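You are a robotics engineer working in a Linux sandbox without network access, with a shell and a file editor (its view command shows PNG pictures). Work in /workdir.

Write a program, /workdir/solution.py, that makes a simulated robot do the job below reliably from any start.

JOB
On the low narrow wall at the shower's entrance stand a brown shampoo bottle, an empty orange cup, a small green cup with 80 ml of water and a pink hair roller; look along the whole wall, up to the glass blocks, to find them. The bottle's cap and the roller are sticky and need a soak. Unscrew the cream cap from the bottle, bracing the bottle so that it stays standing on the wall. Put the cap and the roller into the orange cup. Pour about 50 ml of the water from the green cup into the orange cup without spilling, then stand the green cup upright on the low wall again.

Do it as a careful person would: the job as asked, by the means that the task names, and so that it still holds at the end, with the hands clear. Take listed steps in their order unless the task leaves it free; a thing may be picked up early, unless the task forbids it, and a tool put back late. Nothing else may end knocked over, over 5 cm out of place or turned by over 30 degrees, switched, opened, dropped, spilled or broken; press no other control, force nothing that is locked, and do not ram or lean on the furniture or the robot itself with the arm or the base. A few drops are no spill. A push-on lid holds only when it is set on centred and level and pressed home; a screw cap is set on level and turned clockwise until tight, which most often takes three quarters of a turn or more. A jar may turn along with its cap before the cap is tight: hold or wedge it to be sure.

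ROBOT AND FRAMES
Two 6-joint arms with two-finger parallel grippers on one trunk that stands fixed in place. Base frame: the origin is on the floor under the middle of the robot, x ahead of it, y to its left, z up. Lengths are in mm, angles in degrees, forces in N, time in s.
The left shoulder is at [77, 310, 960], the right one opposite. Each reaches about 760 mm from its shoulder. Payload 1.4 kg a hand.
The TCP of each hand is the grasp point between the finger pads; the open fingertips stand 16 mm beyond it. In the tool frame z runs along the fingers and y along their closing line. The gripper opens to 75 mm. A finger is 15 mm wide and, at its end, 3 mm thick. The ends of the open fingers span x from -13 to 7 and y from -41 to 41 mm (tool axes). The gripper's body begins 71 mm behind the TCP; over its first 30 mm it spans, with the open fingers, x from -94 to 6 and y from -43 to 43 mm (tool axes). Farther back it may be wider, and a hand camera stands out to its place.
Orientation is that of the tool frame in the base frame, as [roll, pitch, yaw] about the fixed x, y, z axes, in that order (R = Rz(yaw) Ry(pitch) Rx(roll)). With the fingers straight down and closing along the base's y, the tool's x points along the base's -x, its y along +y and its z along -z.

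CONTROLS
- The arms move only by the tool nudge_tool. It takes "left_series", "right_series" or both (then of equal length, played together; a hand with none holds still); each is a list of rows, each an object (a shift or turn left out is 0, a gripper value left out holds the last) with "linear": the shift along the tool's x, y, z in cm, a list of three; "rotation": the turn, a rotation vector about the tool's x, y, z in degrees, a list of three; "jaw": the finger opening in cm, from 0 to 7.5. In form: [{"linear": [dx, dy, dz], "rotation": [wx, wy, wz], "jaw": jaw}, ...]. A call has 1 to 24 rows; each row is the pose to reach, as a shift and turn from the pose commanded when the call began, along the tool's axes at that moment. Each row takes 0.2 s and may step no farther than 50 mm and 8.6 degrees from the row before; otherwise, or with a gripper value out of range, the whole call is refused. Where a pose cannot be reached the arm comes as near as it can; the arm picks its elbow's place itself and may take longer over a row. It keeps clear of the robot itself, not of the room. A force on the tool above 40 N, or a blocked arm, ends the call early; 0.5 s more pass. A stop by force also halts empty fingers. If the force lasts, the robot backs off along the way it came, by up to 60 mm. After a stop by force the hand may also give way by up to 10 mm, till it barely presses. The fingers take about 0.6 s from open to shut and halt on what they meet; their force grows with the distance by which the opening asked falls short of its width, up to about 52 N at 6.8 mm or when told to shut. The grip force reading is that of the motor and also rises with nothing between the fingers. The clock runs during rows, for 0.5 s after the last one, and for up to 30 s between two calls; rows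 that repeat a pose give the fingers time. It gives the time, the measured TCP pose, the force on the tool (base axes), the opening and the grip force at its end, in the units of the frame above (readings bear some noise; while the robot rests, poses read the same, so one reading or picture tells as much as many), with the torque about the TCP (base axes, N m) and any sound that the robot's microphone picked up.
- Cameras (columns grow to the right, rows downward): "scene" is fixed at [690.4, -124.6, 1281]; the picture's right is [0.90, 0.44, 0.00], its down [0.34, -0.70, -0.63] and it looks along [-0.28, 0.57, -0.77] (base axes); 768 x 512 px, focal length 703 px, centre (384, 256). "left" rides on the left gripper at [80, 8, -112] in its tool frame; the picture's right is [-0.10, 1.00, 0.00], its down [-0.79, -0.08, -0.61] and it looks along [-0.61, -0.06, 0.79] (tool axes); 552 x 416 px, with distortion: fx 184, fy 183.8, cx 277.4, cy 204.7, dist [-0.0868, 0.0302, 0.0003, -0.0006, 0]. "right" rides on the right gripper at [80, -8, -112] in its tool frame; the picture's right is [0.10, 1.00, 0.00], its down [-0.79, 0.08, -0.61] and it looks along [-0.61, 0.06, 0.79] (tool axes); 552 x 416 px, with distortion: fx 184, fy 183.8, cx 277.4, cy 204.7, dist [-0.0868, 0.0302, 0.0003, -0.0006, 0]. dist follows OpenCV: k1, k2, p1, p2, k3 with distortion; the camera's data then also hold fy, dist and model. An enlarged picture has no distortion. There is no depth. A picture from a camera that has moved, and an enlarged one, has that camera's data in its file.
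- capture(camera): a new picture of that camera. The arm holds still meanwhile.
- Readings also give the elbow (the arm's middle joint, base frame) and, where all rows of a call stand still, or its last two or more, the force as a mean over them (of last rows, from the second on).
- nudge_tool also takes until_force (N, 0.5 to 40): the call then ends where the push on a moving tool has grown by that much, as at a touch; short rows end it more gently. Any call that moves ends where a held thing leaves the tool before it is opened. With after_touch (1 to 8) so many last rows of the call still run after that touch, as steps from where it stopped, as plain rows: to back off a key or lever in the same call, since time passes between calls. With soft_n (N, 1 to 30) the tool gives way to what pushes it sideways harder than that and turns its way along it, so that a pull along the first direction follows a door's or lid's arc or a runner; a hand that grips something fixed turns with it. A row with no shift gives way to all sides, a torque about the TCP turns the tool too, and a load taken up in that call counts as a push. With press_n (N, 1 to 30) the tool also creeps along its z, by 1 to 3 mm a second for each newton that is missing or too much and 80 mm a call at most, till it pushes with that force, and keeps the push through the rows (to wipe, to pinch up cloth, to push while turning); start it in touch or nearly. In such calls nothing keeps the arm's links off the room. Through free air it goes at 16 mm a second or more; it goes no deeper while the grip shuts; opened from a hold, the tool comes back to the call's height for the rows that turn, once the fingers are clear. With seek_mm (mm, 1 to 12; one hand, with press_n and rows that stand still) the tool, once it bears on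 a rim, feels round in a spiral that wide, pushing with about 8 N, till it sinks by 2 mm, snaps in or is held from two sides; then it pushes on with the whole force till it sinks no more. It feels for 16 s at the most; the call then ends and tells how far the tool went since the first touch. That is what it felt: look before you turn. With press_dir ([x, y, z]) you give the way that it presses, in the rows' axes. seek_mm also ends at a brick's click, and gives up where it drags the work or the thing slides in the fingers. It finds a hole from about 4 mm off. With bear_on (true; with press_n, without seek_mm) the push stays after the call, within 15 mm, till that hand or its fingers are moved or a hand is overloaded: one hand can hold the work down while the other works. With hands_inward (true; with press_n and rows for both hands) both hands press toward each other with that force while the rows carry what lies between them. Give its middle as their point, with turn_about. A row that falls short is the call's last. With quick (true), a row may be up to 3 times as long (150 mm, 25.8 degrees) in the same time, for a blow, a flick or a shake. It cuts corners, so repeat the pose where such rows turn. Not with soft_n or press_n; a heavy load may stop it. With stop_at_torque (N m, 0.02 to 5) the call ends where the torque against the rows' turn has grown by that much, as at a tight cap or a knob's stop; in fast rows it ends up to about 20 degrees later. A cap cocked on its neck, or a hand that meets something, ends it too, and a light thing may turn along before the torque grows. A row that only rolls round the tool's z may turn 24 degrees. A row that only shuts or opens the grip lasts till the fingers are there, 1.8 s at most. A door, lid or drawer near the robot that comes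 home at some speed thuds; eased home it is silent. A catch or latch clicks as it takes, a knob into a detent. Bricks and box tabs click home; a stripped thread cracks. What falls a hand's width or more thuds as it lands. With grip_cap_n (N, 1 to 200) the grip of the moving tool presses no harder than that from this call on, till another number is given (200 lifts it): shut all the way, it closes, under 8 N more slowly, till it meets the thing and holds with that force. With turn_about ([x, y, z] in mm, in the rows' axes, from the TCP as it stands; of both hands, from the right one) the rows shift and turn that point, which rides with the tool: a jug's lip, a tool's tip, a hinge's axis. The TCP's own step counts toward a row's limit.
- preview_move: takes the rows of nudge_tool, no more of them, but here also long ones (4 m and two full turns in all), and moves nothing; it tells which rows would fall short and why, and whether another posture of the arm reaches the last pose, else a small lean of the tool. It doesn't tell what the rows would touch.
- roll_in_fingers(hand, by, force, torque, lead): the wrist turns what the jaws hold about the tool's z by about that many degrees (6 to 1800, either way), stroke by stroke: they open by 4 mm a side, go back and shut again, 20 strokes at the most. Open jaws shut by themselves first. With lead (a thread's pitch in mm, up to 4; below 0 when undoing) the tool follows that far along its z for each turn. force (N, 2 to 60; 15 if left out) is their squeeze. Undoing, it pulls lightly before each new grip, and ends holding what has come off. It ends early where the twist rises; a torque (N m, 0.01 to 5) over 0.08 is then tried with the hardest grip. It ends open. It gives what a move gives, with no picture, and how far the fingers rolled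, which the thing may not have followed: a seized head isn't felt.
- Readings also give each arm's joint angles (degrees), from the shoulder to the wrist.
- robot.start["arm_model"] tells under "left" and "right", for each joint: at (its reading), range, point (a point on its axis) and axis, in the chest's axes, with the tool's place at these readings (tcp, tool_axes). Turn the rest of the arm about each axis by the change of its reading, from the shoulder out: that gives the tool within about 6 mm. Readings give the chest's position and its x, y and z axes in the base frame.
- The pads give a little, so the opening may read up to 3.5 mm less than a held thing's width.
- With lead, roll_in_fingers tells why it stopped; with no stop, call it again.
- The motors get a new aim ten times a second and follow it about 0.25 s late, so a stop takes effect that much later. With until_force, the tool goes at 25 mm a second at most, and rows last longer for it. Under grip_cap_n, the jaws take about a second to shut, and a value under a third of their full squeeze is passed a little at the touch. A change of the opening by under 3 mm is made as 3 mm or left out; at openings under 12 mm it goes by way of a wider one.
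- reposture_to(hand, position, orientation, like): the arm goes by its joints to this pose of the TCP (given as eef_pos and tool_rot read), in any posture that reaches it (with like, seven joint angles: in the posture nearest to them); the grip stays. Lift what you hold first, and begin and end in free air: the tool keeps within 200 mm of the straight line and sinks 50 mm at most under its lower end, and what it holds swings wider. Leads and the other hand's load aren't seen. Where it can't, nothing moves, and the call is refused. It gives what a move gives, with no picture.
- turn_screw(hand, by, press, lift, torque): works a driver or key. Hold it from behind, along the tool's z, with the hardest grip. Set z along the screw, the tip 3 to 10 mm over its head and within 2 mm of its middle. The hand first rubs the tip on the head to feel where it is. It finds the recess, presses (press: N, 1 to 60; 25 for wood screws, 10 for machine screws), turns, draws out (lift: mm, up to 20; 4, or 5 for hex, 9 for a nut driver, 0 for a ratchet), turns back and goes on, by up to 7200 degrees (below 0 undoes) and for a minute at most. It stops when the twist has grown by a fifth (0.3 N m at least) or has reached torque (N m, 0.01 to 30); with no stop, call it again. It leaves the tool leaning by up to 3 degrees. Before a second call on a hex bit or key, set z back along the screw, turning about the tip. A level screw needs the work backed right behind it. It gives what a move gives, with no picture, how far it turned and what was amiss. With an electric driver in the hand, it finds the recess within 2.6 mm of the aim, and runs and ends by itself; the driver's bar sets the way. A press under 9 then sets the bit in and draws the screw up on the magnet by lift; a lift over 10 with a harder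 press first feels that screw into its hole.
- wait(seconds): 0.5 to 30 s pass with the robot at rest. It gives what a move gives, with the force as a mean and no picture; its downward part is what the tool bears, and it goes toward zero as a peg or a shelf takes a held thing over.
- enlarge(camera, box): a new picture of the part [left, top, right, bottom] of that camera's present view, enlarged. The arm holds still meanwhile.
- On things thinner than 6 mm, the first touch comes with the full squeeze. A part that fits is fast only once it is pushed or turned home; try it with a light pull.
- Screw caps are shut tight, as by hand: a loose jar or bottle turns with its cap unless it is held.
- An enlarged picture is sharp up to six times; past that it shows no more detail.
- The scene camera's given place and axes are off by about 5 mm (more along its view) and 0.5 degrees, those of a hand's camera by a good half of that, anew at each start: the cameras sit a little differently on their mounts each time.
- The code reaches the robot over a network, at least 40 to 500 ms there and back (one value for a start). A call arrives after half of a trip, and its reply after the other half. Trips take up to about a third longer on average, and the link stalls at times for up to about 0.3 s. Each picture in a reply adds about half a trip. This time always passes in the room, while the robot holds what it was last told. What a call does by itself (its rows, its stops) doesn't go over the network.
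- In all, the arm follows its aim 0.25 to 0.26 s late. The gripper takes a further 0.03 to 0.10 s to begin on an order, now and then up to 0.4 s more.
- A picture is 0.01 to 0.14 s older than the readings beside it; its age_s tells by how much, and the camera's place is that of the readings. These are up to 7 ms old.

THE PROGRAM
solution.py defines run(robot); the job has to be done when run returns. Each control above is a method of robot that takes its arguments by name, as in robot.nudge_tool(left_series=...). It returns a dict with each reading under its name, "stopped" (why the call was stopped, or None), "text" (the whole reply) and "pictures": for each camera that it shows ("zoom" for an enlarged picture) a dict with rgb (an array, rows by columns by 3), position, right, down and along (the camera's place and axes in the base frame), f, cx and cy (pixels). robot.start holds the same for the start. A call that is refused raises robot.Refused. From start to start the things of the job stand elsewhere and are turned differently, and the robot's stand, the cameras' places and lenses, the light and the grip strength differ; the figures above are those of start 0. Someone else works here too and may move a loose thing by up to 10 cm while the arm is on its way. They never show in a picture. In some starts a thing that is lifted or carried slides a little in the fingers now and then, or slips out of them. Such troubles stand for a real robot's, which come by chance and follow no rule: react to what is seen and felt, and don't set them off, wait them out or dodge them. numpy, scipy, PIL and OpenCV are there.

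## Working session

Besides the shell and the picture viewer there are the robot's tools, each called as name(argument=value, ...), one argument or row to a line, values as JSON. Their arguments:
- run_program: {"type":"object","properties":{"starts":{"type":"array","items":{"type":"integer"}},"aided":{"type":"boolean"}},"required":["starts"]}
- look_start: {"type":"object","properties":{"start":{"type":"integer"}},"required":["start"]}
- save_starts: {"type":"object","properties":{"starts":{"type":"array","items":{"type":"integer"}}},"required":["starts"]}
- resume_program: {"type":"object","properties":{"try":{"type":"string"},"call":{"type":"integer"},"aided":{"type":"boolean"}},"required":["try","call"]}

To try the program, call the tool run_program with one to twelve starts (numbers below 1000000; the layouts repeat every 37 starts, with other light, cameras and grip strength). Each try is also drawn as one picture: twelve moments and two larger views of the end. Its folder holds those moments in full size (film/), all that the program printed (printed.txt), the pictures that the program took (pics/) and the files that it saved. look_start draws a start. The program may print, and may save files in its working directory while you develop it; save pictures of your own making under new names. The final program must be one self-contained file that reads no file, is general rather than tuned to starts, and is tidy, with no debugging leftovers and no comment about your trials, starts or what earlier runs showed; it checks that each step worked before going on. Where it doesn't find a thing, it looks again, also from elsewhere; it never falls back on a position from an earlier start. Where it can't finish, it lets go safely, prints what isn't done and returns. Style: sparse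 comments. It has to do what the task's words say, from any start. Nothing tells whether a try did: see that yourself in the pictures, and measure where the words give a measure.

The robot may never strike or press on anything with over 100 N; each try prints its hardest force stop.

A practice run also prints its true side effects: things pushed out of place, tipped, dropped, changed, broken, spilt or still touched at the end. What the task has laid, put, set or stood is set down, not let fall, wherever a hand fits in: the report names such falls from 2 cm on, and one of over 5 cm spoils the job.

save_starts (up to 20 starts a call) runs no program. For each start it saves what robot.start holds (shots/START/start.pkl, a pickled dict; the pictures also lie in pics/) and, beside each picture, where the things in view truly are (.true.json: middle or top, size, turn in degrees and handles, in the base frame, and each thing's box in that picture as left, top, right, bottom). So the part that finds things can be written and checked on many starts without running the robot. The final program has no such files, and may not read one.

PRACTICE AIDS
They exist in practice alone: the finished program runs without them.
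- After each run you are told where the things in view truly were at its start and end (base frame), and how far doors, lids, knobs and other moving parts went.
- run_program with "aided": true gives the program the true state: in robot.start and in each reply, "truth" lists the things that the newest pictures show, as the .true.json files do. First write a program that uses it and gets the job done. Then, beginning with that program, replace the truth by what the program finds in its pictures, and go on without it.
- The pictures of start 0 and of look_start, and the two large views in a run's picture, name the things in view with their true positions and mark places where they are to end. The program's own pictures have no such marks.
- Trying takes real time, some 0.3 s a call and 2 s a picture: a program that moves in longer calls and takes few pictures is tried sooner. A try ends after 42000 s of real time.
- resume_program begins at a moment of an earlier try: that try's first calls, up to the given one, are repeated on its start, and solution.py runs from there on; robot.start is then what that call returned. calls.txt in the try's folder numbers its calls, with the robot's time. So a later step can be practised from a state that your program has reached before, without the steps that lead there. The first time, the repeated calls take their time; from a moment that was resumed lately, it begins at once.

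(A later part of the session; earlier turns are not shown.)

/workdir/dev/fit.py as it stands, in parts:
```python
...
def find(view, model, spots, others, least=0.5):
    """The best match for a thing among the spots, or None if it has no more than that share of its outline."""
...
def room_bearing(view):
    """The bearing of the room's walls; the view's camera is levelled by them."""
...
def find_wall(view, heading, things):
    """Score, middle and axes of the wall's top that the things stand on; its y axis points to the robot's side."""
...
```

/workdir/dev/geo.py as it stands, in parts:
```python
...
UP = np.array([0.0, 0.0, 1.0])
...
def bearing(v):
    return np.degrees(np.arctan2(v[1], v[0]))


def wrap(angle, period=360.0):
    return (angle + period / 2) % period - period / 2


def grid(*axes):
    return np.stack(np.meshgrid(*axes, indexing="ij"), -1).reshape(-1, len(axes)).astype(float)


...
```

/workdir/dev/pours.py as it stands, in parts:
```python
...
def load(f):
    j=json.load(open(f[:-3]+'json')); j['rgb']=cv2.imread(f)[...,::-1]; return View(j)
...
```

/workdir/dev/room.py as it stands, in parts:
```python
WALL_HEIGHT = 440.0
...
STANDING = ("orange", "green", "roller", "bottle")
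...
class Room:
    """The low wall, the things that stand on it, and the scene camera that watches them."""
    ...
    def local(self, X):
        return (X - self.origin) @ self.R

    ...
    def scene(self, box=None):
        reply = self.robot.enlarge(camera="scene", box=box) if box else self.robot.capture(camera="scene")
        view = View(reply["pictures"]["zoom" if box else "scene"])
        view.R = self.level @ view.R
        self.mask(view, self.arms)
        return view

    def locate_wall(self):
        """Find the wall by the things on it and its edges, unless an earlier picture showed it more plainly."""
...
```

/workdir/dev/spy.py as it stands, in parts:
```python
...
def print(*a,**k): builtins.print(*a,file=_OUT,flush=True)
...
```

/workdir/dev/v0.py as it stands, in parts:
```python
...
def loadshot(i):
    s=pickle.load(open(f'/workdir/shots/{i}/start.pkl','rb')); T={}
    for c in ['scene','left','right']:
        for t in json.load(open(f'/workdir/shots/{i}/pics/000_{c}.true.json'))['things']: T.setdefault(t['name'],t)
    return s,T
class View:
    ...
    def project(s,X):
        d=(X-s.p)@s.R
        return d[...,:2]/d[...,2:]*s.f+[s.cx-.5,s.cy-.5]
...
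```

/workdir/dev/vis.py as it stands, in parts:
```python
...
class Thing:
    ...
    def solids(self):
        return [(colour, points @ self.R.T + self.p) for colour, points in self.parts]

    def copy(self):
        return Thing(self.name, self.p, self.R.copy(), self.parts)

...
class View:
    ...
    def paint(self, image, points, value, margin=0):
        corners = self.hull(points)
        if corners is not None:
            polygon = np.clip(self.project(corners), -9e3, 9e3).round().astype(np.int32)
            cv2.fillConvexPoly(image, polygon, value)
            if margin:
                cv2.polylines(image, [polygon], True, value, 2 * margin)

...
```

View /workdir/runs/061_start282/film.png

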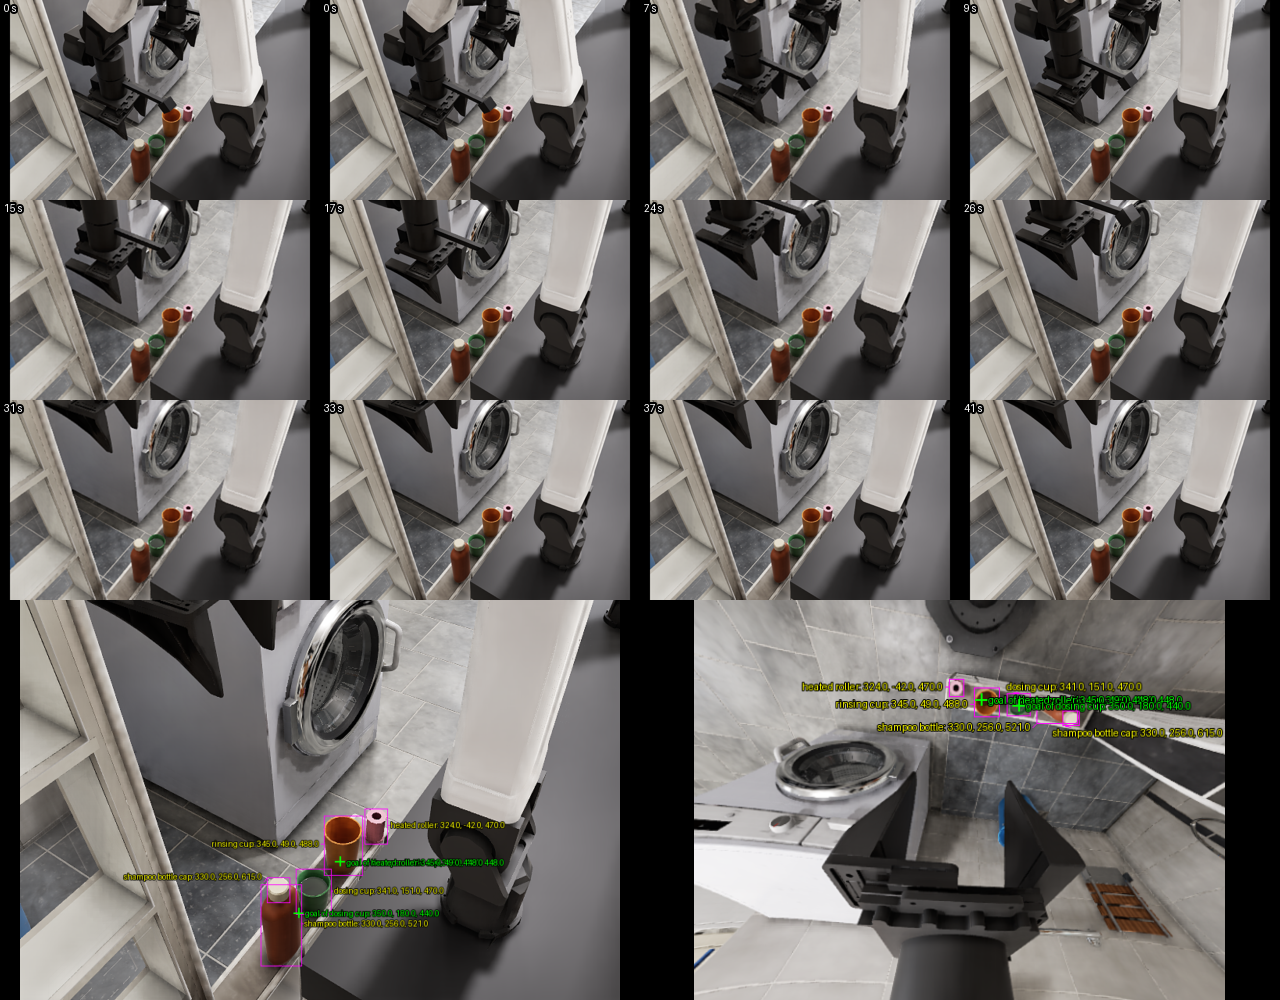

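View /workdir/runs/061_start276/film.png

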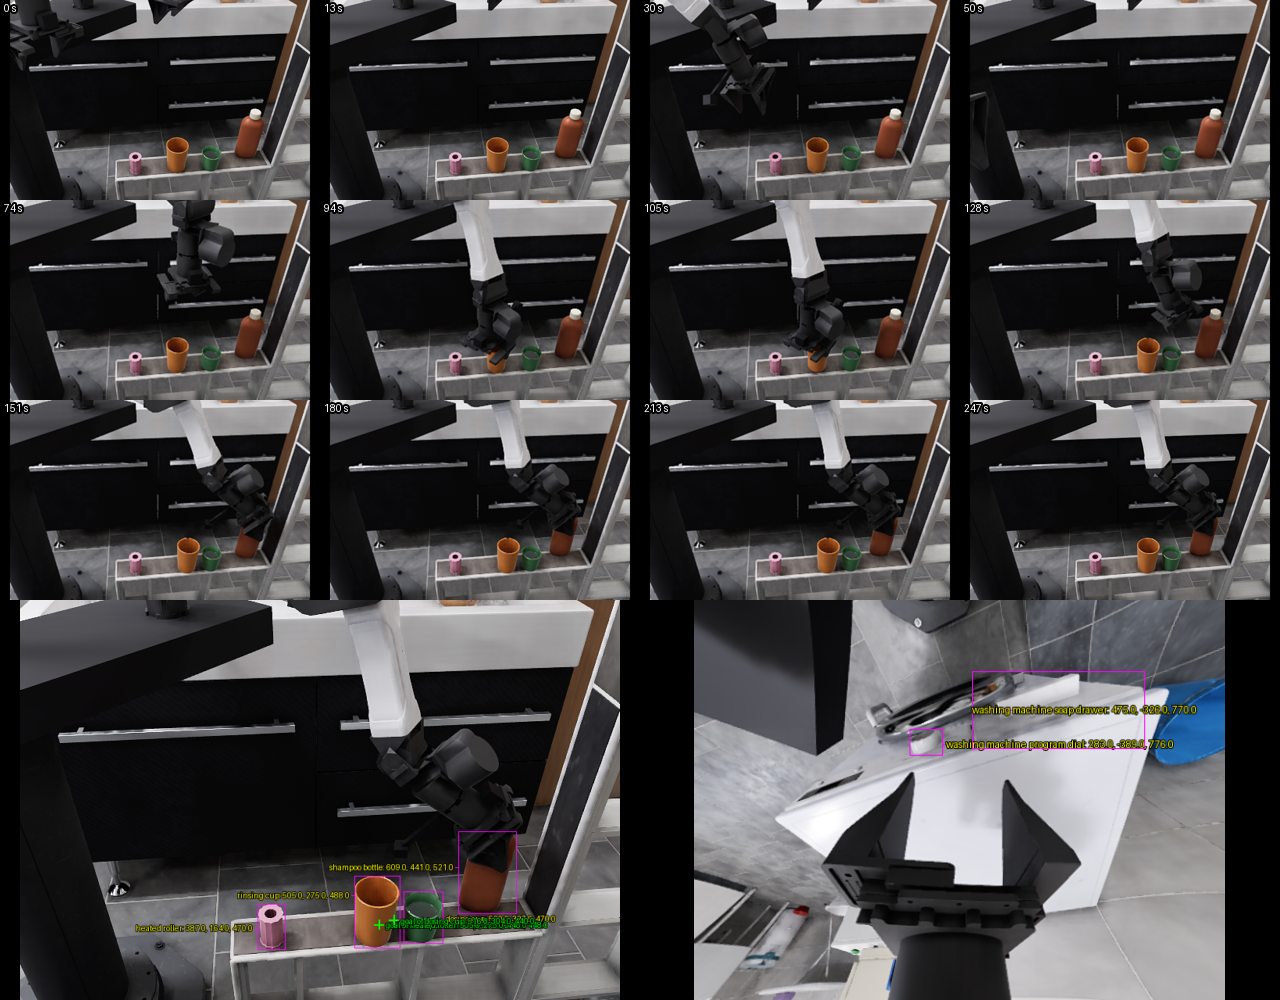

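View /workdir/runs/061_start260/film.png

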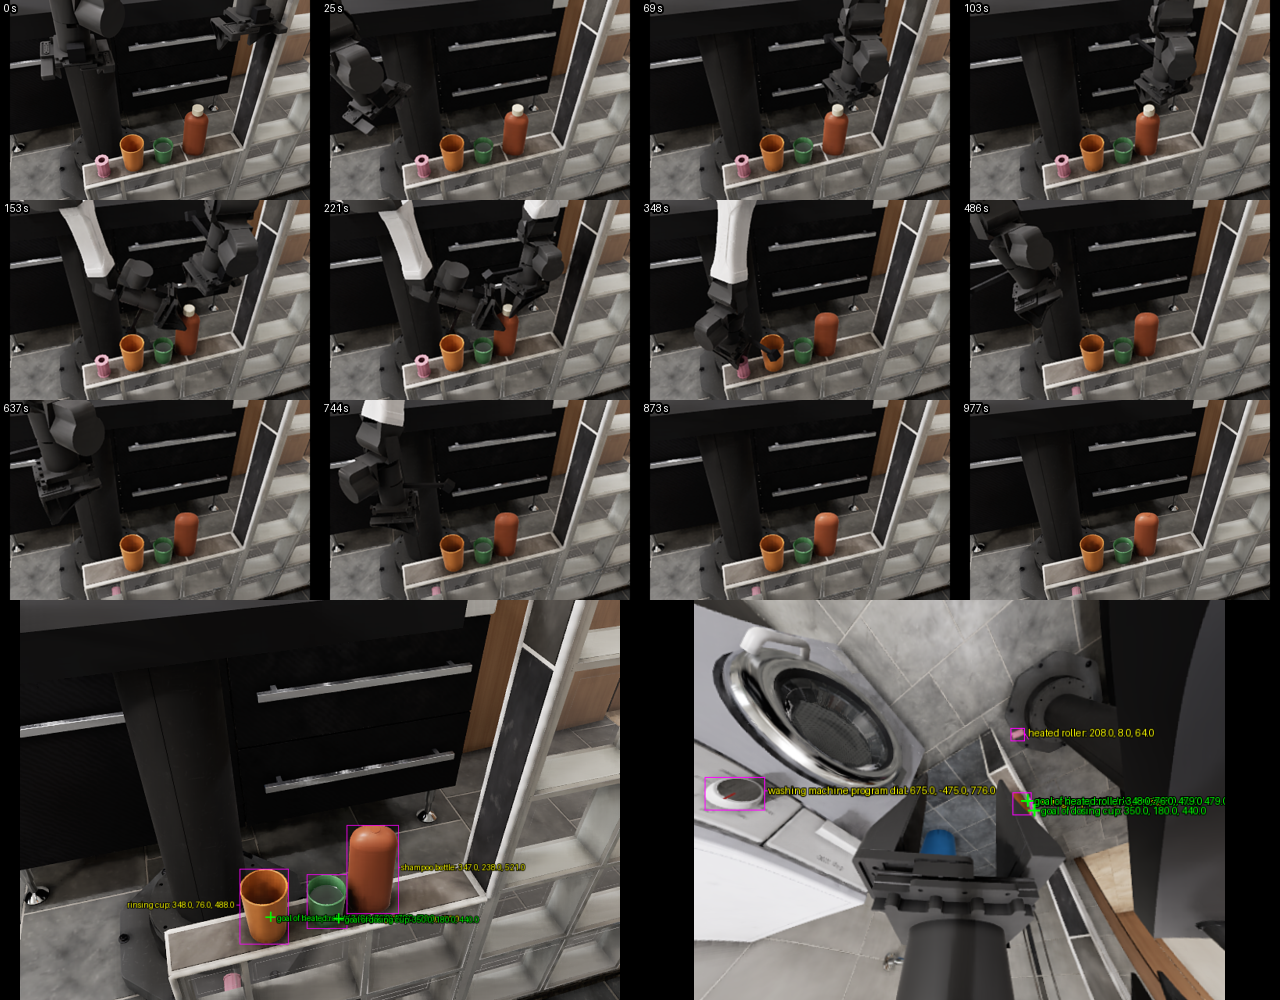

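View /workdir/runs/061_start295/film.png

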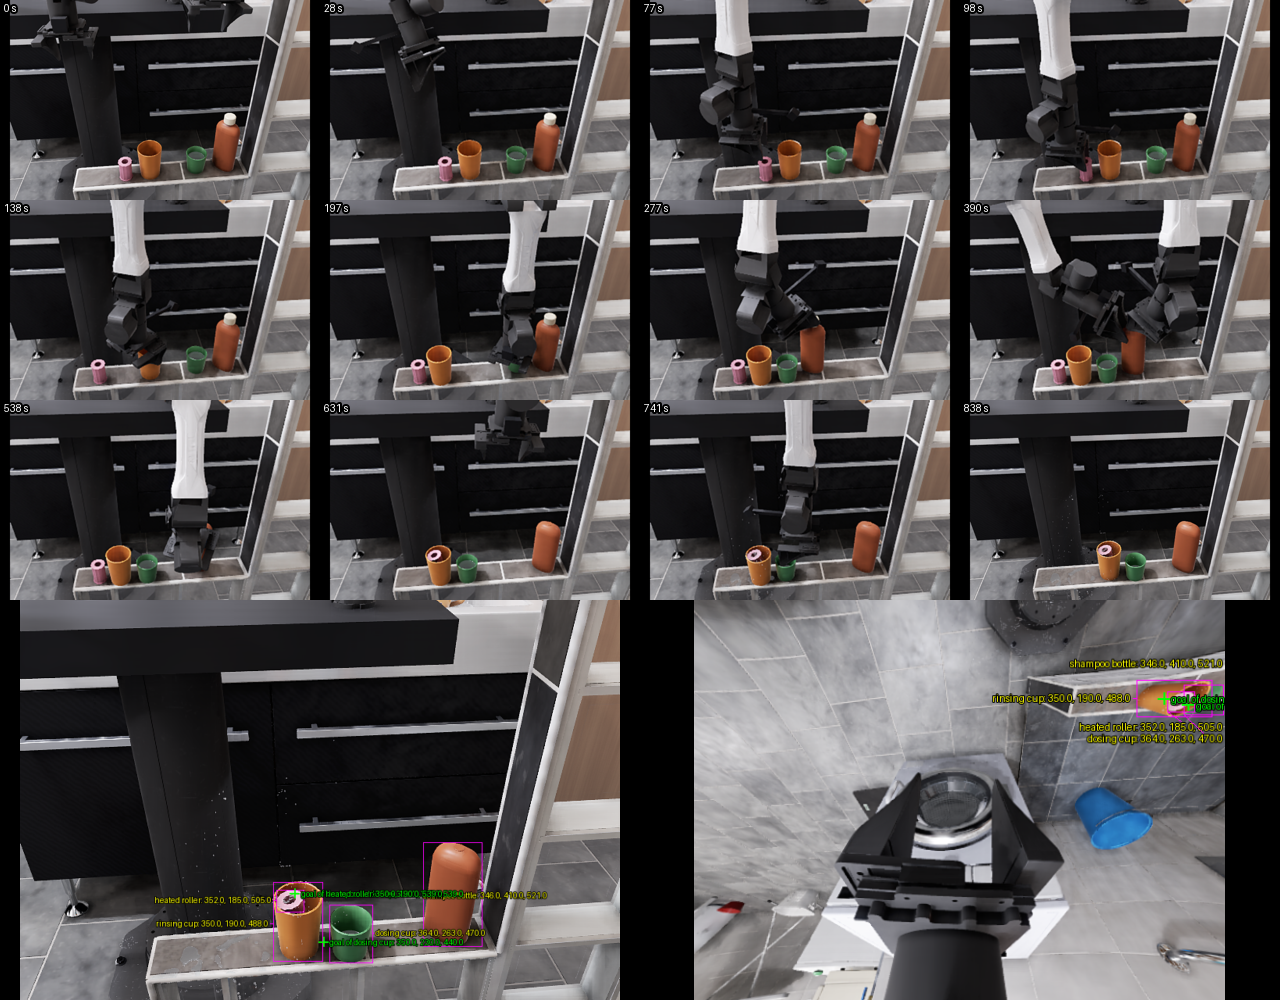

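```bash
cd /workdir/runs/061_start282; cat calls.txt; ls pics; cat pics/000_scene.json; cd ../../dev; cat mock.py | head -60; cat geo.py
```

```text
1 0.1 s capture
2 4.1 s nudge_tool
3 7.0 s nudge_tool
4 8.6 s wait
5 8.6 s capture
6 12.5 s nudge_tool
7 15.5 s nudge_tool
8 17.0 s wait
9 17.1 s capture
10 21.1 s nudge_tool
11 24.1 s nudge_tool
12 25.7 s wait
13 25.7 s capture
14 29.9 s nudge_tool
15 31.3 s nudge_tool
16 32.9 s wait
17 32.9 s capture
18 35.5 s nudge_tool
19 37.0 s wait
20 37.1 s capture
21 38.8 s reposture_to
22 39.7 s nudge_tool
23 41.2 s wait
000_left.json
000_left.png
000_right.json
000_right.png
000_scene.json
000_scene.png
001_scene.json
001_scene.png
006_scene.json
006_scene.png
011_scene.json
011_scene.png
016_scene.json
016_scene.png
021_scene.json
021_scene.png
024_scene.json
024_scene.png
{"position": [28.6, 604.8, 1275.4], "right": [-0.838, -0.5456, 0.0], "down": [-0.392, 0.6021, -0.6956], "along": [0.3795, -0.5829, -0.7185], "f": 703.4, "cx": 384.0, "cy": 256.0, "age_s": 0.046}from v0 import loadshot
import time,sys,pickle
for f in ['geo','vis','fit','kin','room','arm','plan']: exec(compile(open(f+'.py').read(),f+'.py','exec'))
np.set_printoptions(precision=1, suppress=True, linewidth=200)
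NM={'green':'dosing cup','roller':'heated roller','orange':'rinsing cup','bottle':'shampoo bottle'}
class Rob:
    def preview_move(s,**k): return {'text':''}
def world(i,seed=None):
    s,T=loadshot(i); r=Rob(); r.start=s; room=Room(r); L=T['shower ledge']
    room.origin=np.array(L['top'],float); room.R=turn([0,0,L['yaw']+90])
    room.things={k:Thing(k,T[n]['centre'][:2]+[440],turn([0,0,T[n]['yaw']])) for k,n in NM.items()}
    left,right=Arm(r,room,'left'),Arm(r,room,'right')
    left.q=np.array([30,10,100,60,0,0.]); right.q=np.array([-30,10,100,60,0,0.])
    if seed is not None:
        g=np.random.default_rng(seed+i)
        for a in (left,right): a.flaws=a.flaws+0.5*SPREAD*g.normal(size=len(SPREAD))
    return room,left,right
"""Unscrew the shampoo cap, put it and the hair roller into the orange cup, and pour 50 ml of water over them."""
import collections
import contextlib
import functools
import itertools

import cv2
import numpy as np
from scipy.spatial import ConvexHull, cKDTree
from scipy.spatial.transform import Rotation

UP = np.array([0.0, 0.0, 1.0])


class Trouble(Exception):
    """A step that could not be done."""


class NoWay(Trouble):
    """A goal that an arm has no clear way to."""


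class Blocked(Trouble):
    """A move on which an arm has met something."""


class Landed(Trouble):
    """A move on which the held thing has come down on something."""


@contextlib.contextmanager
def supposing(subject, **values):
    before = {name: getattr(subject, name) for name in values}
    vars(subject).update(values)
    try:
        yield
    finally:
        vars(subject).update(before)


def unit(v):
    v = np.asarray(v, float)
    return v / np.linalg.norm(v, axis=-1, keepdims=True)


def turn(vector):
    return cv2.Rodrigues(np.radians(np.asarray(vector, float)))[0]


def turn_of(R):
    return Rotation.from_matrix(R).as_rotvec(degrees=True)


def upright(columns):
    u, _, vt = np.linalg.svd(np.column_stack(columns))
    return u @ vt


def bearing(v):
    return np.degrees(np.arctan2(v[1], v[0]))


def wrap(angle, period=360.0):
    return (angle + period / 2) % period - period / 2


def grid(*axes):
    return np.stack(np.meshgrid(*axes, indexing="ij"), -1).reshape(-1, len(axes)).astype(float)


def ramp(x, low, high):
    return np.clip((x - low) / (high - low), 0, 1)


def corner(*excess):
    """Signed distance to a solid from the distances to its faces."""
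    return np.sqrt(sum(np.maximum(e, 0) ** 2 for e in excess)) + np.minimum(functools.reduce(np.maximum, excess), 0)


def box_distance(X, low, high):
    return corner(*(np.maximum(low[i] - X[..., i], X[..., i] - high[i]) for i in range(3)))
```

```bash
cd /workdir/dev; cat vis.py; cat t_wall9.py
```

```text
def lathe(*rings, power=2.0):
    """Corner points of a convex solid; a ring is (height, radius) or (height, half length, half width)."""
    t = np.linspace(0, 2 * np.pi, 32, endpoint=False)
    c, s = (np.sign(w) * np.abs(w) ** (2 / power) for w in (np.cos(t), np.sin(t)))
    return np.vstack([np.c_[r[1] * c, r[-1] * s, np.full(32, float(r[0]))] for r in rings])


SHAPES = {
    "orange": [("orange", lathe((0, 27.9), (95, 34)))],
    "green": [("green", lathe((0, 24.5), (60, 29.9)))],
    "roller": [("pink", lathe((0, 19.2), (2, 19.2))), ("pink", lathe((2, 17.5), (58, 17.5))),
               ("pink", lathe((58, 19.2), (60, 19.2)))],
    "bottle": [("brown", lathe((0, 32.2, 19), (4, 34, 20.7), (139.5, 34, 20.7), (150, 30.6, 18.5),
                               (158, 23.6, 14), (162, 14, 9), power=2.3)),
               ("cream", lathe((164.6, 15.5), (183.4, 15.5), (185.4, 14)))],
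    "cap": [("cream", lathe((0, 15.5), (18.8, 15.5), (20.8, 14)))],
}
GREEN_RIM = [("rim", lathe((60, 29.9)))]

# Colour, narrowest and widest radius, height.
SIZES = {"orange": ("orange", 27.9, 34, 95), "green": ("green", 24.5, 29.9, 60), "roller": ("pink", 17.5, 19.2, 60),
         "bottle": ("brown", 20.7, 34, 158), "cap": ("cream", 15.5, 15.5, 20.8)}

# Hue, hue tolerance, saturation ramp, and a channel mix that drops at the outline.
COLOURS = {
    "orange": (28, 11, (0.3, 0.5), (1, 0, -1)),
    "brown": (13, 8, (0.3, 0.5), (1, -0.6, -0.4)),
    "green": (130, 25, (0.18, 0.32), (-0.6, 1, -0.4)),
    "rim": (130, 25, (0.18, 0.32), (-0.6, 1, -0.4)),
    "pink": (322, 30, (0.05, 0.11), (0.55, -1, 0.45)),
    "cream": (52, 30, (0.005, 0.025), (0.3, 0.5, 0)),
    "dark": (0, 180, (-2, -1), (-0.3, -0.5, -0.2)),
}


class Thing:
    def __init__(self, name, p, R=None, parts=None):
        self.name, self.parts = name, list(parts or SHAPES[name])
        self.p = np.array(p, float)
        self.R = np.eye(3) if R is None else R

    def solids(self):
        return [(colour, points @ self.R.T + self.p) for colour, points in self.parts]

    def copy(self):
        return Thing(self.name, self.p, self.R.copy(), self.parts)

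    def out_of(self, p, R):
        """The thing in the world, if it lies so in the frame p, R."""
        return Thing(self.name, p + R @ self.p, R @ self.R, self.parts)

    def into(self, p, R):
        return Thing(self.name, (self.p - p) @ R, R.T @ self.R, self.parts)

    def moved(self, p, yaw=0.0):
        return Thing(self.name, p, turn(yaw * UP) @ self.R, self.parts)

    def distance(self, X):
        _, narrow, wide, height = SIZES[self.name]
        x, y, z = np.moveaxis((X - self.p) @ self.R, -1, 0)
        out = np.hypot(x, y)
        if self.name == "bottle":
            size = (np.abs(x / wide) ** 2.3 + np.abs(y / narrow) ** 2.3 + 1e-9) ** (-1 / 2.3)
            side = out * (1 - size * np.interp(z, (140, 150, 158), (1, 0.9, 0.7)))
            return np.minimum(corner(side, z - height), corner(out - 15.5, z - 186))
        side = out - np.interp(z, (0, height), (narrow, wide))
        return corner(np.abs(side + 1.75) - 1.75 if self.name == "orange" else side, z - height)


def sample(image, q, border=cv2.BORDER_CONSTANT):
    flat = np.nan_to_num(np.clip(q.reshape(-1, 2), -9e3, 9e3)).astype(np.float32)
    count = len(flat)
    flat = np.vstack([flat, np.zeros((-count % 1024, 2), np.float32)]).reshape(-1, 1024, 2)
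    out = cv2.remap(image, flat, None, cv2.INTER_LINEAR, borderMode=border)
    return out.reshape(-1, *image.shape[2:])[:count].reshape(q.shape[:-1] + image.shape[2:])


class View:
    """A picture without distortion and the pose of its camera."""

    def __init__(self, picture):
        self.raw = np.ascontiguousarray(picture["rgb"])
        self.f = picture["f"]
        self.centre = np.array([picture["cx"], picture["cy"]]) - 0.5
        self.p = np.array(picture["position"], float)
        self.R = upright([picture["right"], picture["down"], picture["along"]])
        rgb = self.raw.astype(np.float32)
        grey = rgb.mean(2)
        plain = (grey > 40) & (grey < 235) & (np.ptp(rgb, axis=2) < 0.22 * grey)
        cast = np.median(rgb[plain] / grey[plain, None], axis=0) if plain.sum() > 500 else 1
        cast = 1 + (cast - 1) * ramp(rgb.max(2, keepdims=True), 255, 200)
        self.rgb = cv2.GaussianBlur((rgb / cast).astype(np.float32), (0, 0), 0.7)
        self.hsv = cv2.cvtColor(self.rgb, cv2.COLOR_RGB2HSV)
        self.free = np.zeros(grey.shape, np.float32)
        self.free[2:-2, 2:-2] = 1
        self.near = np.full(grey.shape, 1e4, np.float32)
        self.maps = {}

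    def project(self, X):
        d = (X - self.p) @ self.R
        return d[..., :2] / np.maximum(d[..., 2:], 1) * self.f + self.centre

    def frame(self, points):
        """The part of the picture that holds the points."""
        q, size = self.project(points), np.array(self.free.shape[::-1]) - 1
        half = np.minimum(size * max(np.ptp(q, axis=0) / size) / 2 + 4, size / 2)
        middle = np.clip((q.min(0) + q.max(0)) / 2, half, size - half)
        return np.r_[middle - half, middle + half].astype(int).tolist()

    def rays(self, q):
        return np.c_[(q - self.centre) / self.f, np.ones(len(q))]

    def likeness(self, colour):
        if colour not in self.maps:
            hue, tolerance, saturation, _ = COLOURS[colour]
            h, s, v = cv2.split(self.hsv)
            like = ramp(np.abs(wrap(h - hue)), tolerance + 7, tolerance) * ramp(s, *saturation)
            if colour == "cream":
                like *= ramp(s, 0.36, 0.26) * ramp(v, 60, 100)
            else:
                like *= ramp(v, 130, 40) if colour == "dark" else ramp(s * v, 6, 14)
            self.maps[colour] = like.astype(np.float32)
        return self.maps[colour]

    def hull(self, points):
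        """Corners of a solid's outline, or None if it is not ahead of the camera."""
        points = points[(points - self.p) @ self.R[:, 2] > 8]
        if len(points) < 4:
            return None
        return points[cv2.convexHull(self.project(points).astype(np.float32), returnPoints=False)[:, 0]]

    def paint(self, image, points, value, margin=0):
        corners = self.hull(points)
        if corners is not None:
            polygon = np.clip(self.project(corners), -9e3, 9e3).round().astype(np.int32)
            cv2.fillConvexPoly(image, polygon, value)
            if margin:
                cv2.polylines(image, [polygon], True, value, 2 * margin)

    def cover(self, centres, radii):
        """Note balls that hide what lies behind them."""
        depth = (centres - self.p) @ self.R[:, 2]
        spots = np.clip(self.project(centres), -9e3, 9e3).round().astype(int)
        for i in np.argsort(-depth):
            if depth[i] > radii[i]:
                cv2.circle(self.near, spots[i].tolist(), int(radii[i] * self.f / depth[i]), float(depth[i]), -1)

    def shows(self, X):
        q = self.project(X)
        return (sample(self.free, q) > 0.99) & (sample(self.near, q) > (X - self.p) @ self.R[:, 2])

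    def outline(self, thing, others):
        """Per part: colour, the points of its outline that nothing hides, and their normals in the picture."""
        shown = self.free.copy()
        distance = lambda t: np.linalg.norm((t.p - self.p)[:2])
        for other in others:
            if other.name != thing.name and distance(other) < distance(thing):
                for _, points in other.solids():
                    self.paint(shown, points, 0, 2)
        solids = thing.solids()
        found = []
        for i, (colour, points) in enumerate(solids):
            corners = self.hull(points)
            if corners is None or ((points - self.p) @ self.R[:, 2]).min() < 20:
                continue
            corners = np.vstack([corners, corners[:1]])
            steps = np.diff(self.project(corners), axis=0)
            run = np.r_[0, np.cumsum(np.hypot(*steps.T) + 1e-6)]
            at = np.linspace(0, run[-1], int(np.clip(run[-1] / 3, 16, 110)), endpoint=False)
            k = np.searchsorted(run, at, "right") - 1
            X = corners[k] + (corners[k + 1] - corners[k]) * ((at - run[k]) / np.diff(run)[k])[:, None]
            normals = unit(steps[k] + 1e-9) @ np.array([[0, -1], [1, 0]])
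            seen = shown.copy()
            for j, (other_colour, other_points) in enumerate(solids):
                if j != i and colour not in ("cream", "rim"):
                    self.paint(seen, other_points, 0, 2 if other_colour == "cream" else 0)
            keep = (sample(seen, self.project(X) + normals) > 0.99) & self.shows(X)
            if keep.any():
                found.append((colour, X[keep], normals[keep]))
        return found

    def edges(self, colour, X, normals, reach):
        """How far along each normal the colour ends, and where such an end was found."""
        t = np.arange(-reach - 6, reach + 6.1, 0.5)
        q = self.project(X)[:, None] + normals[:, None] * t[:, None]
        like = sample(self.likeness(colour), q)
        key = sample(self.rgb, q) @ np.array(COLOURS[colour][3], np.float32)
        clear = sample(self.free, q)[:, 12:-12] > 0.99
        window = lambda a, shift: a[:, 12 + shift:len(t) - 12 + shift]
        inside = (window(like, -3) + window(like, -5) + window(like, -7)) / 3
        outside = np.minimum(window(like, 6), window(like, 9))
        drop = window(key, -1) - window(key, 1)
        if colour == "cream":
            drop = np.abs(drop)
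        score = drop * inside * (1 - outside * (0.7 if colour in ("cream", "dark", "rim") else 1))
        t = t[12:-12]
        k = np.clip((score * clear / (1 + (t / reach) ** 2)).argmax(1), 1, len(t) - 2)
        i = np.arange(len(X))
        for _ in range(2):
            k = np.clip(k + np.argmax([drop[i, k - 1], drop[i, k], drop[i, k + 1]], 0) - 1, 1, len(t) - 2)
        a, b, c = drop[i, k - 1], drop[i, k], drop[i, k + 1]
        offset = t[k] + 0.25 * np.clip((a - c) / np.minimum(a - 2 * b + c, -1e-6), -1, 1)
        return offset, (score[i, k] > 1.5) & clear[i, k] & (b >= np.maximum(a, c))

    def lines(self):
        return cv2.createLineSegmentDetector().detect(cv2.cvtColor(self.raw, cv2.COLOR_RGB2GRAY))[0]

    def align(self, room, scales):
        """Turn the camera till the straight edges in view run along the room's axes."""
        if self.lines is None:
            return np.zeros((3, 3))
        a, b = self.lines[:, 0, :2].astype(float), self.lines[:, 0, 2:].astype(float)
        length = np.hypot(*(a - b).T)
        keep = (length > 14) & (sample(self.free, (a + b) / 2) > 0.5)
        a, b, noise = self.rays(a[keep]), self.rays(b[keep]), np.hypot(0.15, 12 / length[keep])
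        normal, middle, i = unit(np.cross(a, b)), unit(a + b), np.arange(len(a))
        for scale in np.repeat(scales, 2):
            axes = self.R.T @ room
            sine = np.sqrt(np.maximum(1 - (middle @ axes) ** 2, 0.02))
            errors = np.degrees(normal @ axes / sine)
            k = np.abs(errors).argmin(1)
            J = np.cross(normal @ self.R.T, room.T[k]) / sine[i, k][:, None]
            w = 1 / noise ** 2 / (1 + (errors[i, k] / np.hypot(scale, noise)) ** 2) ** 2
            information = J.T @ (J * w[:, None])
            self.R = turn(-np.linalg.solve(information + np.eye(3), J.T @ (w * errors[i, k]))) @ self.R
        return information
import pickle,numpy as np
np.set_printoptions(precision=2,suppress=True,linewidth=200)
F={**pickle.load(open('/tmp/feat0.pkl','rb')),**pickle.load(open('/tmp/feat1.pkl','rb'))}
def ev(W,show=True):
    w=np.zeros(25)
    for k,x in W.items(): w[k]=x
    res=[]
    for i,A in F.items():
        sc=A[:,3:]@w; good=(np.hypot(A[:,1],A[:,2])<9)
        k,j=np.argmax(sc-99*~good),np.argmax(sc-99*good); res.append((sc[k]-sc[j],i,sc[k],*A[k,1:3],*A[j,:3]))
    res=np.array(sorted(res))
    if show: print(W,'\n   worst',res[:5,0],res[:5,1].astype(int),'median',np.median(res[:,0]).round(2),'err',res[:,3:5].mean(0),res[:,3:5].std(0),np.abs(res[:,3:5]).max(0),'min',res[:,2].min().round(2))
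    return res[:8,0].mean()/np.sqrt((w[3:]**2).sum())
print(np.mean([A[np.argmin(np.hypot(A[:,1],A[:,2]+1)),3:] for A in F.values()],0))
W={0:3,1:3,3:1,5:1,6:1,7:1}; ev(W)
for _ in range(7):
    best=max(((ev({**W,k:x},False),k,x) for k in range(2,25) if k not in W for x in(1,-1)))
    W[best[1]]=best[2]; print(round(best[0],2),end=' '); ev(W)
```

```bash
cd /workdir/dev; cat > t_282.py <<'E'
from mock import *
import glob,json
def pic(f):
    j=json.load(open(f[:-3]+'json')); j['rgb']=cv2.imread(f)[...,::-1]; return j
fs=sorted(glob.glob('/workdir/runs/061_start282/pics/*scene.png'))
ims=[]
for f in fs[1:4]:
    view=View(pic(f)); heading=room_bearing(view); found=[]
    spots = grid(np.arange(180, 820, 6), np.arange(-500, 700, 6), [WALL_HEIGHT])
    for name in STANDING: found += filter(None, [find(view, Thing(name, UP), spots, found)])
    for thing in found:
        for _, points in thing.solids(): view.paint(view.free, points, 0, 2)
    score,m,R=find_wall(view,heading,found)
    print(f[-14:],round(heading,1),[(t.name,t.p[:2]) for t in found],round(score,2),m,R is not None and bearing(R[:,0]))
    im=view.raw[...,::-1].copy()
    if R is not None:
        c=m+np.array([[-255,-40,0],[245,-40,0],[245,40,0],[-255,40,0]])@R.T
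        cv2.polylines(im,[view.project(c).round().astype(np.int32)],True,(0,255,0),1)
    ims.append(im)
cv2.imwrite('/tmp/p.png',cv2.resize(ims[-1],None,fx=1.7,fy=1.7))
E
python3 t_282.py; ls /workdir/shots | wc -l; cat t_wall.py | head -40
```

```text
/001_scene.png 90.2 [('orange', array([341.8,  51.8])), ('green', array([337.3, 153.6])), ('roller', array([320.8, -38.8])), ('bottle', array([326.9, 257.9]))] 2.64 [343.7 186.  440. ] 90.16729028843233
/006_scene.png 0.2 [('orange', array([345.8,  47.9])), ('green', array([341.6, 150.1])), ('roller', array([325. , -43.1])), ('bottle', array([330.7, 255.2]))] 2.7 [349.4 154.8 440. ] 90.18186732890798
/011_scene.png 0.2 [('orange', array([344.1,  49.6])), ('green', array([339.6, 151.7])), ('roller', array([323.4, -41.6])), ('bottle', array([329. , 256.5]))] 2.73 [346.2 183.1 440. ] 90.17261856071309
120
from v0 import loadshot
import time,sys
for f in ['geo','vis','fit']: exec(open(f+'.py').read())
np.set_printoptions(precision=1, suppress=True, linewidth=200)
NM={'green':'dosing cup','roller':'heated roller','orange':'rinsing cup','bottle':'shampoo bottle'}
for i in range(40):
    s,T=loadshot(i); t=time.time(); v=View(s['pictures']['scene']); L=T['shower ledge']
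    yaw=room_bearing(v)
    spots=grid(np.arange(200,780,6),np.arange(-400,650,6),[440]); F=[]; out=''; E=[]
    for k in ['orange','green','roller']:
        th=find(v,Thing(k,[0,0,0]),spots,F)
        if th is None: out+=f' {k} MISSING'; continue
        F.append(th); E.append(th.p[:2]-T[NM[k]]['centre'][:2])
    v2=View(s['pictures']['scene']); v2.R=v.R
    for th in F:
        for _,P in th.solids(): v2.paint(v2.free,P,0,2)
    res=sorted([(*find_wall(v2,turn((yaw+90*k)*UP),np.mean([t.p for t in F],0),(240,40),1),yaw+90*k) for k in range(4)],key=lambda r:-r[0])
    _,O,y=res[0]; R=turn(y*UP)
    if (v.p-O)@R[:,0]>245: v.paint(v.free,O+grid([245,246],[-42,42],np.arange(0,900,50))@R.T,0,2)
    th=find(v,Thing('bottle',[0,0,0]),O+grid(np.arange(-240,230,4),np.arange(-32,33,4),[0])@R.T,F)
    if th is None: out+=' bottle MISSING'
    else: E.append(th.p[:2]-T[NM['bottle']]['centre'][:2]); out+=f" byaw {wrap(bearing(th.R[:,0])-T[NM['bottle']]['yaw'],180):.0f}"
    E=np.array(E); m=np.median(E,0)
    print(i,f"yaw {wrap(y-L['yaw']-90):.2f} scores {res[0][0]:.2f} {res[1][0]:.2f} wall",((O-L['top']-np.r_[m,0])@R)[:2],m,f'spread {np.abs(E-m).max():.1f}',out,f'{time.time()-t:.1f}s')
```

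View /tmp/p.png

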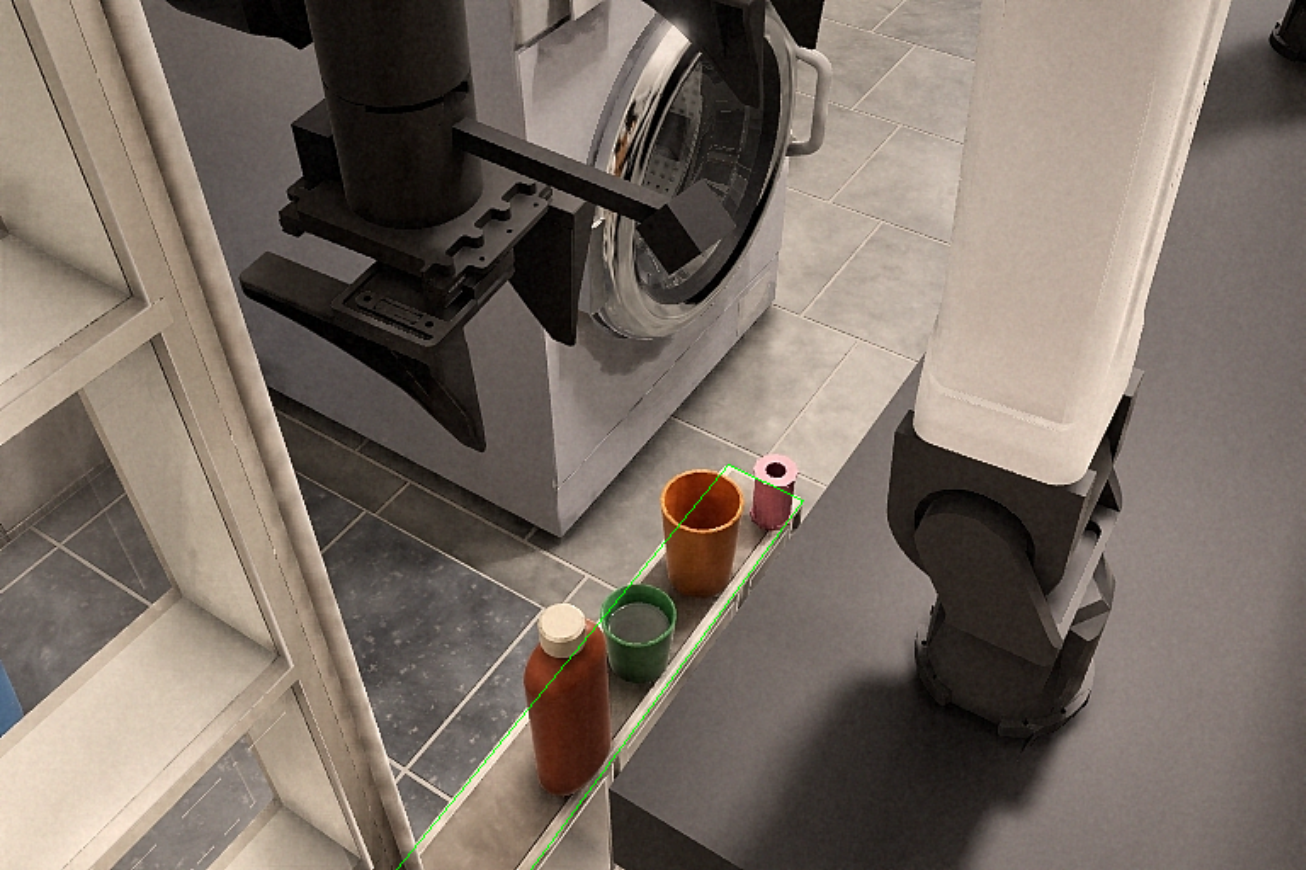

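```bash
cd /workdir/dev; cat v0.py | head -20; cat > t_ws.py <<'E'
from mock import *
import glob,json,os
ids=sorted(int(d) for d in os.listdir('/workdir/shots') if d.isdigit())[int(sys.argv[1])::2]
for i in ids:
    s,T=loadshot(i)
    class Rb:
        def capture(q,camera): return {'pictures':{'scene':s['pictures']['scene']}}
    room=Room(Rb()); room.wall_score=0; ok=room.locate_wall(); L=T['shower ledge']
    if not ok: print(i,'none'); continue
    e=(room.origin-L['top'])@room.R
    print(i,round(room.wall_score,2),e[:2],round(wrap(bearing(room.R[:,0])-L['yaw']-90),1),room.local(room.eye.p),flush=True)
E
(python3 t_ws.py 0 > /tmp/ws0.txt & python3 t_ws.py 1 > /tmp/ws1.txt; wait); cat /tmp/ws0.txt /tmp/ws1.txt | sort -k2 -n | awk '{print}' | head -40
```

```text
from base import *
import json
def loadshot(i):
    s=pickle.load(open(f'/workdir/shots/{i}/start.pkl','rb')); T={}
    for c in ['scene','left','right']:
        for t in json.load(open(f'/workdir/shots/{i}/pics/000_{c}.true.json'))['things']: T.setdefault(t['name'],t)
    return s,T
class View:
    def __init__(s,pic):
        s.rgb=pic['rgb']; s.f,s.cx,s.cy=pic['f'],pic['cx'],pic['cy']
        s.p=np.array(pic['position'],float)
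        u,_,vt=np.linalg.svd(np.column_stack([pic['right'],pic['down'],pic['along']])); s.R=u@vt
        if 'dist' in pic:
            K=np.array([[s.f,0,s.cx],[0,pic['fy'],s.cy],[0,0,1]]); K2=K.copy(); K2[1,1]=s.f
            s.rgb=cv2.undistort(s.rgb,K,np.array(pic['dist'],float),None,K2)
    def project(s,X):
        d=(X-s.p)@s.R
        return d[...,:2]/d[...,2:]*s.f+[s.cx-.5,s.cy-.5]
    def segments(s):
        g=cv2.cvtColor(s.rgb,cv2.COLOR_RGB2GRAY)
1000 4.29 [ 0.4 -5.2] -0.2 [ 464.8 -158.2  782.1]
1077 5.08 [ 0.2 -3.9] 0.3 [-632.9  -92.4  624.2]
39 5.99 [-2.7 -0.4] 0.3 [-450.  -269.9  729.7]
32 6.12 [-4.1  5. ] 0.1 [-1271.9   296.7  1036.3]
1043 6.33 [ 0.7 -3. ] -0.6 [-318.3 -428.   719. ]
1019 6.72 [5.4 0.3] 0.0 [ 361.5 -357.   743.1]
18 6.88 [-2.6 -4.3] 0.0 [453.9 762.5 732.4]
1026 6.94 [-0.8 -4.1] 0.6 [ 583.4 -258.4  598. ]
7 6.96 [-4.8  1.2] 0.3 [-732.3 -312.4  949.4]
1033 6.97 [-7.1 -4.5] 0.0 [-420.2 -255.5  741.9]
1034 7.05 [4.9 2.1] 0.1 [-610.7  168.9  700.2]
1067 7.17 [-0.4 -4.4] -0.0 [-525.9  -97.2  765.9]
1011 7.26 [-2.4  0.3] 0.5 [  14.2 -364.5  845.4]
1009 7.27 [ 8.3 -3.6] -0.5 [ 336.1 -751.4  892.4]
1055 7.29 [-4.8  4.4] 0.3 [-526.5  -69.2  779.1]
2 7.3 [-1.2  0. ] -0.3 [-443.2  -81.7  819.7]
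1048 7.36 [-4.5 -7.8] -0.3 [-809.8  185.1  984.9]
1017 7.4 [3.2 4.2] -0.1 [ 383.1 -533.4  656.2]
20 7.46 [ 2.7 -7.8] 0.1 [ 443.7 -520.6  759.7]
1015 7.5 [9.3 0. ] -0.5 [ 558.3 -729.1  880.3]
1056 7.5 [11.5 -2.9] -0.2 [ 601.  -753.9  804.5]
1029 7.52 [-3.7 -6.1] 0.2 [-328.5 -462.   662. ]
1069 7.56 [ 4.  -2.4] -0.2 [317.  771.4 835.9]
1001 7.61 [-0.3 -0.8] -0.1 [ 745.7 -572.2  914.6]
1068 7.65 [4.  3.6] 0.5 [-610.5 -116.9  665.1]
30 7.65 [-0.4  5. ] 0.1 [-317.  -527.9  597.7]
1030 7.67 [-1.5  5.3] 0.2 [  95.9 -403.4  895.1]
11 7.69 [ 0.7 -2.7] 0.0 [ 516.1 -504.1  654.3]
37 7.75 [-0.4 -0.4] -0.3 [-600.8 -275.   737.5]
1066 7.79 [-1.8  2.4] 0.2 [-316.6 -531.5  595.1]
8 7.81 [-8.1  1.9] 0.3 [   2.7 -516.   703.8]
46 7.89 [-11.5   4.8] 0.8 [-196.4 -765.2  988.9]
36 7.92 [ 2. -8.] -0.3 [-530.3 -196.7  701.9]
1005 7.94 [-1.6  3.4] 0.3 [-255.2 -473.7  691.7]
1025 7.97 [-8.3 -0.3] 0.1 [ -25.  -589.8  610.3]
10 8.02 [-8.9 -5.7] 0.3 [-114.2 -421.   797.2]
19 8.05 [ 4.3 -2.8] -0.1 [-502.3 -162.   772.2]
1003 8.13 [-2.5 -8.4] 0.3 [-199.7 -501.5  663.9]
1059 8.14 [-0.5  3. ] -0.4 [-513.2 -157.4  766.2]
1046 8.21 [ 0.5 -5.6] -0.0 [ -39.8 -519.2  704.6]
```

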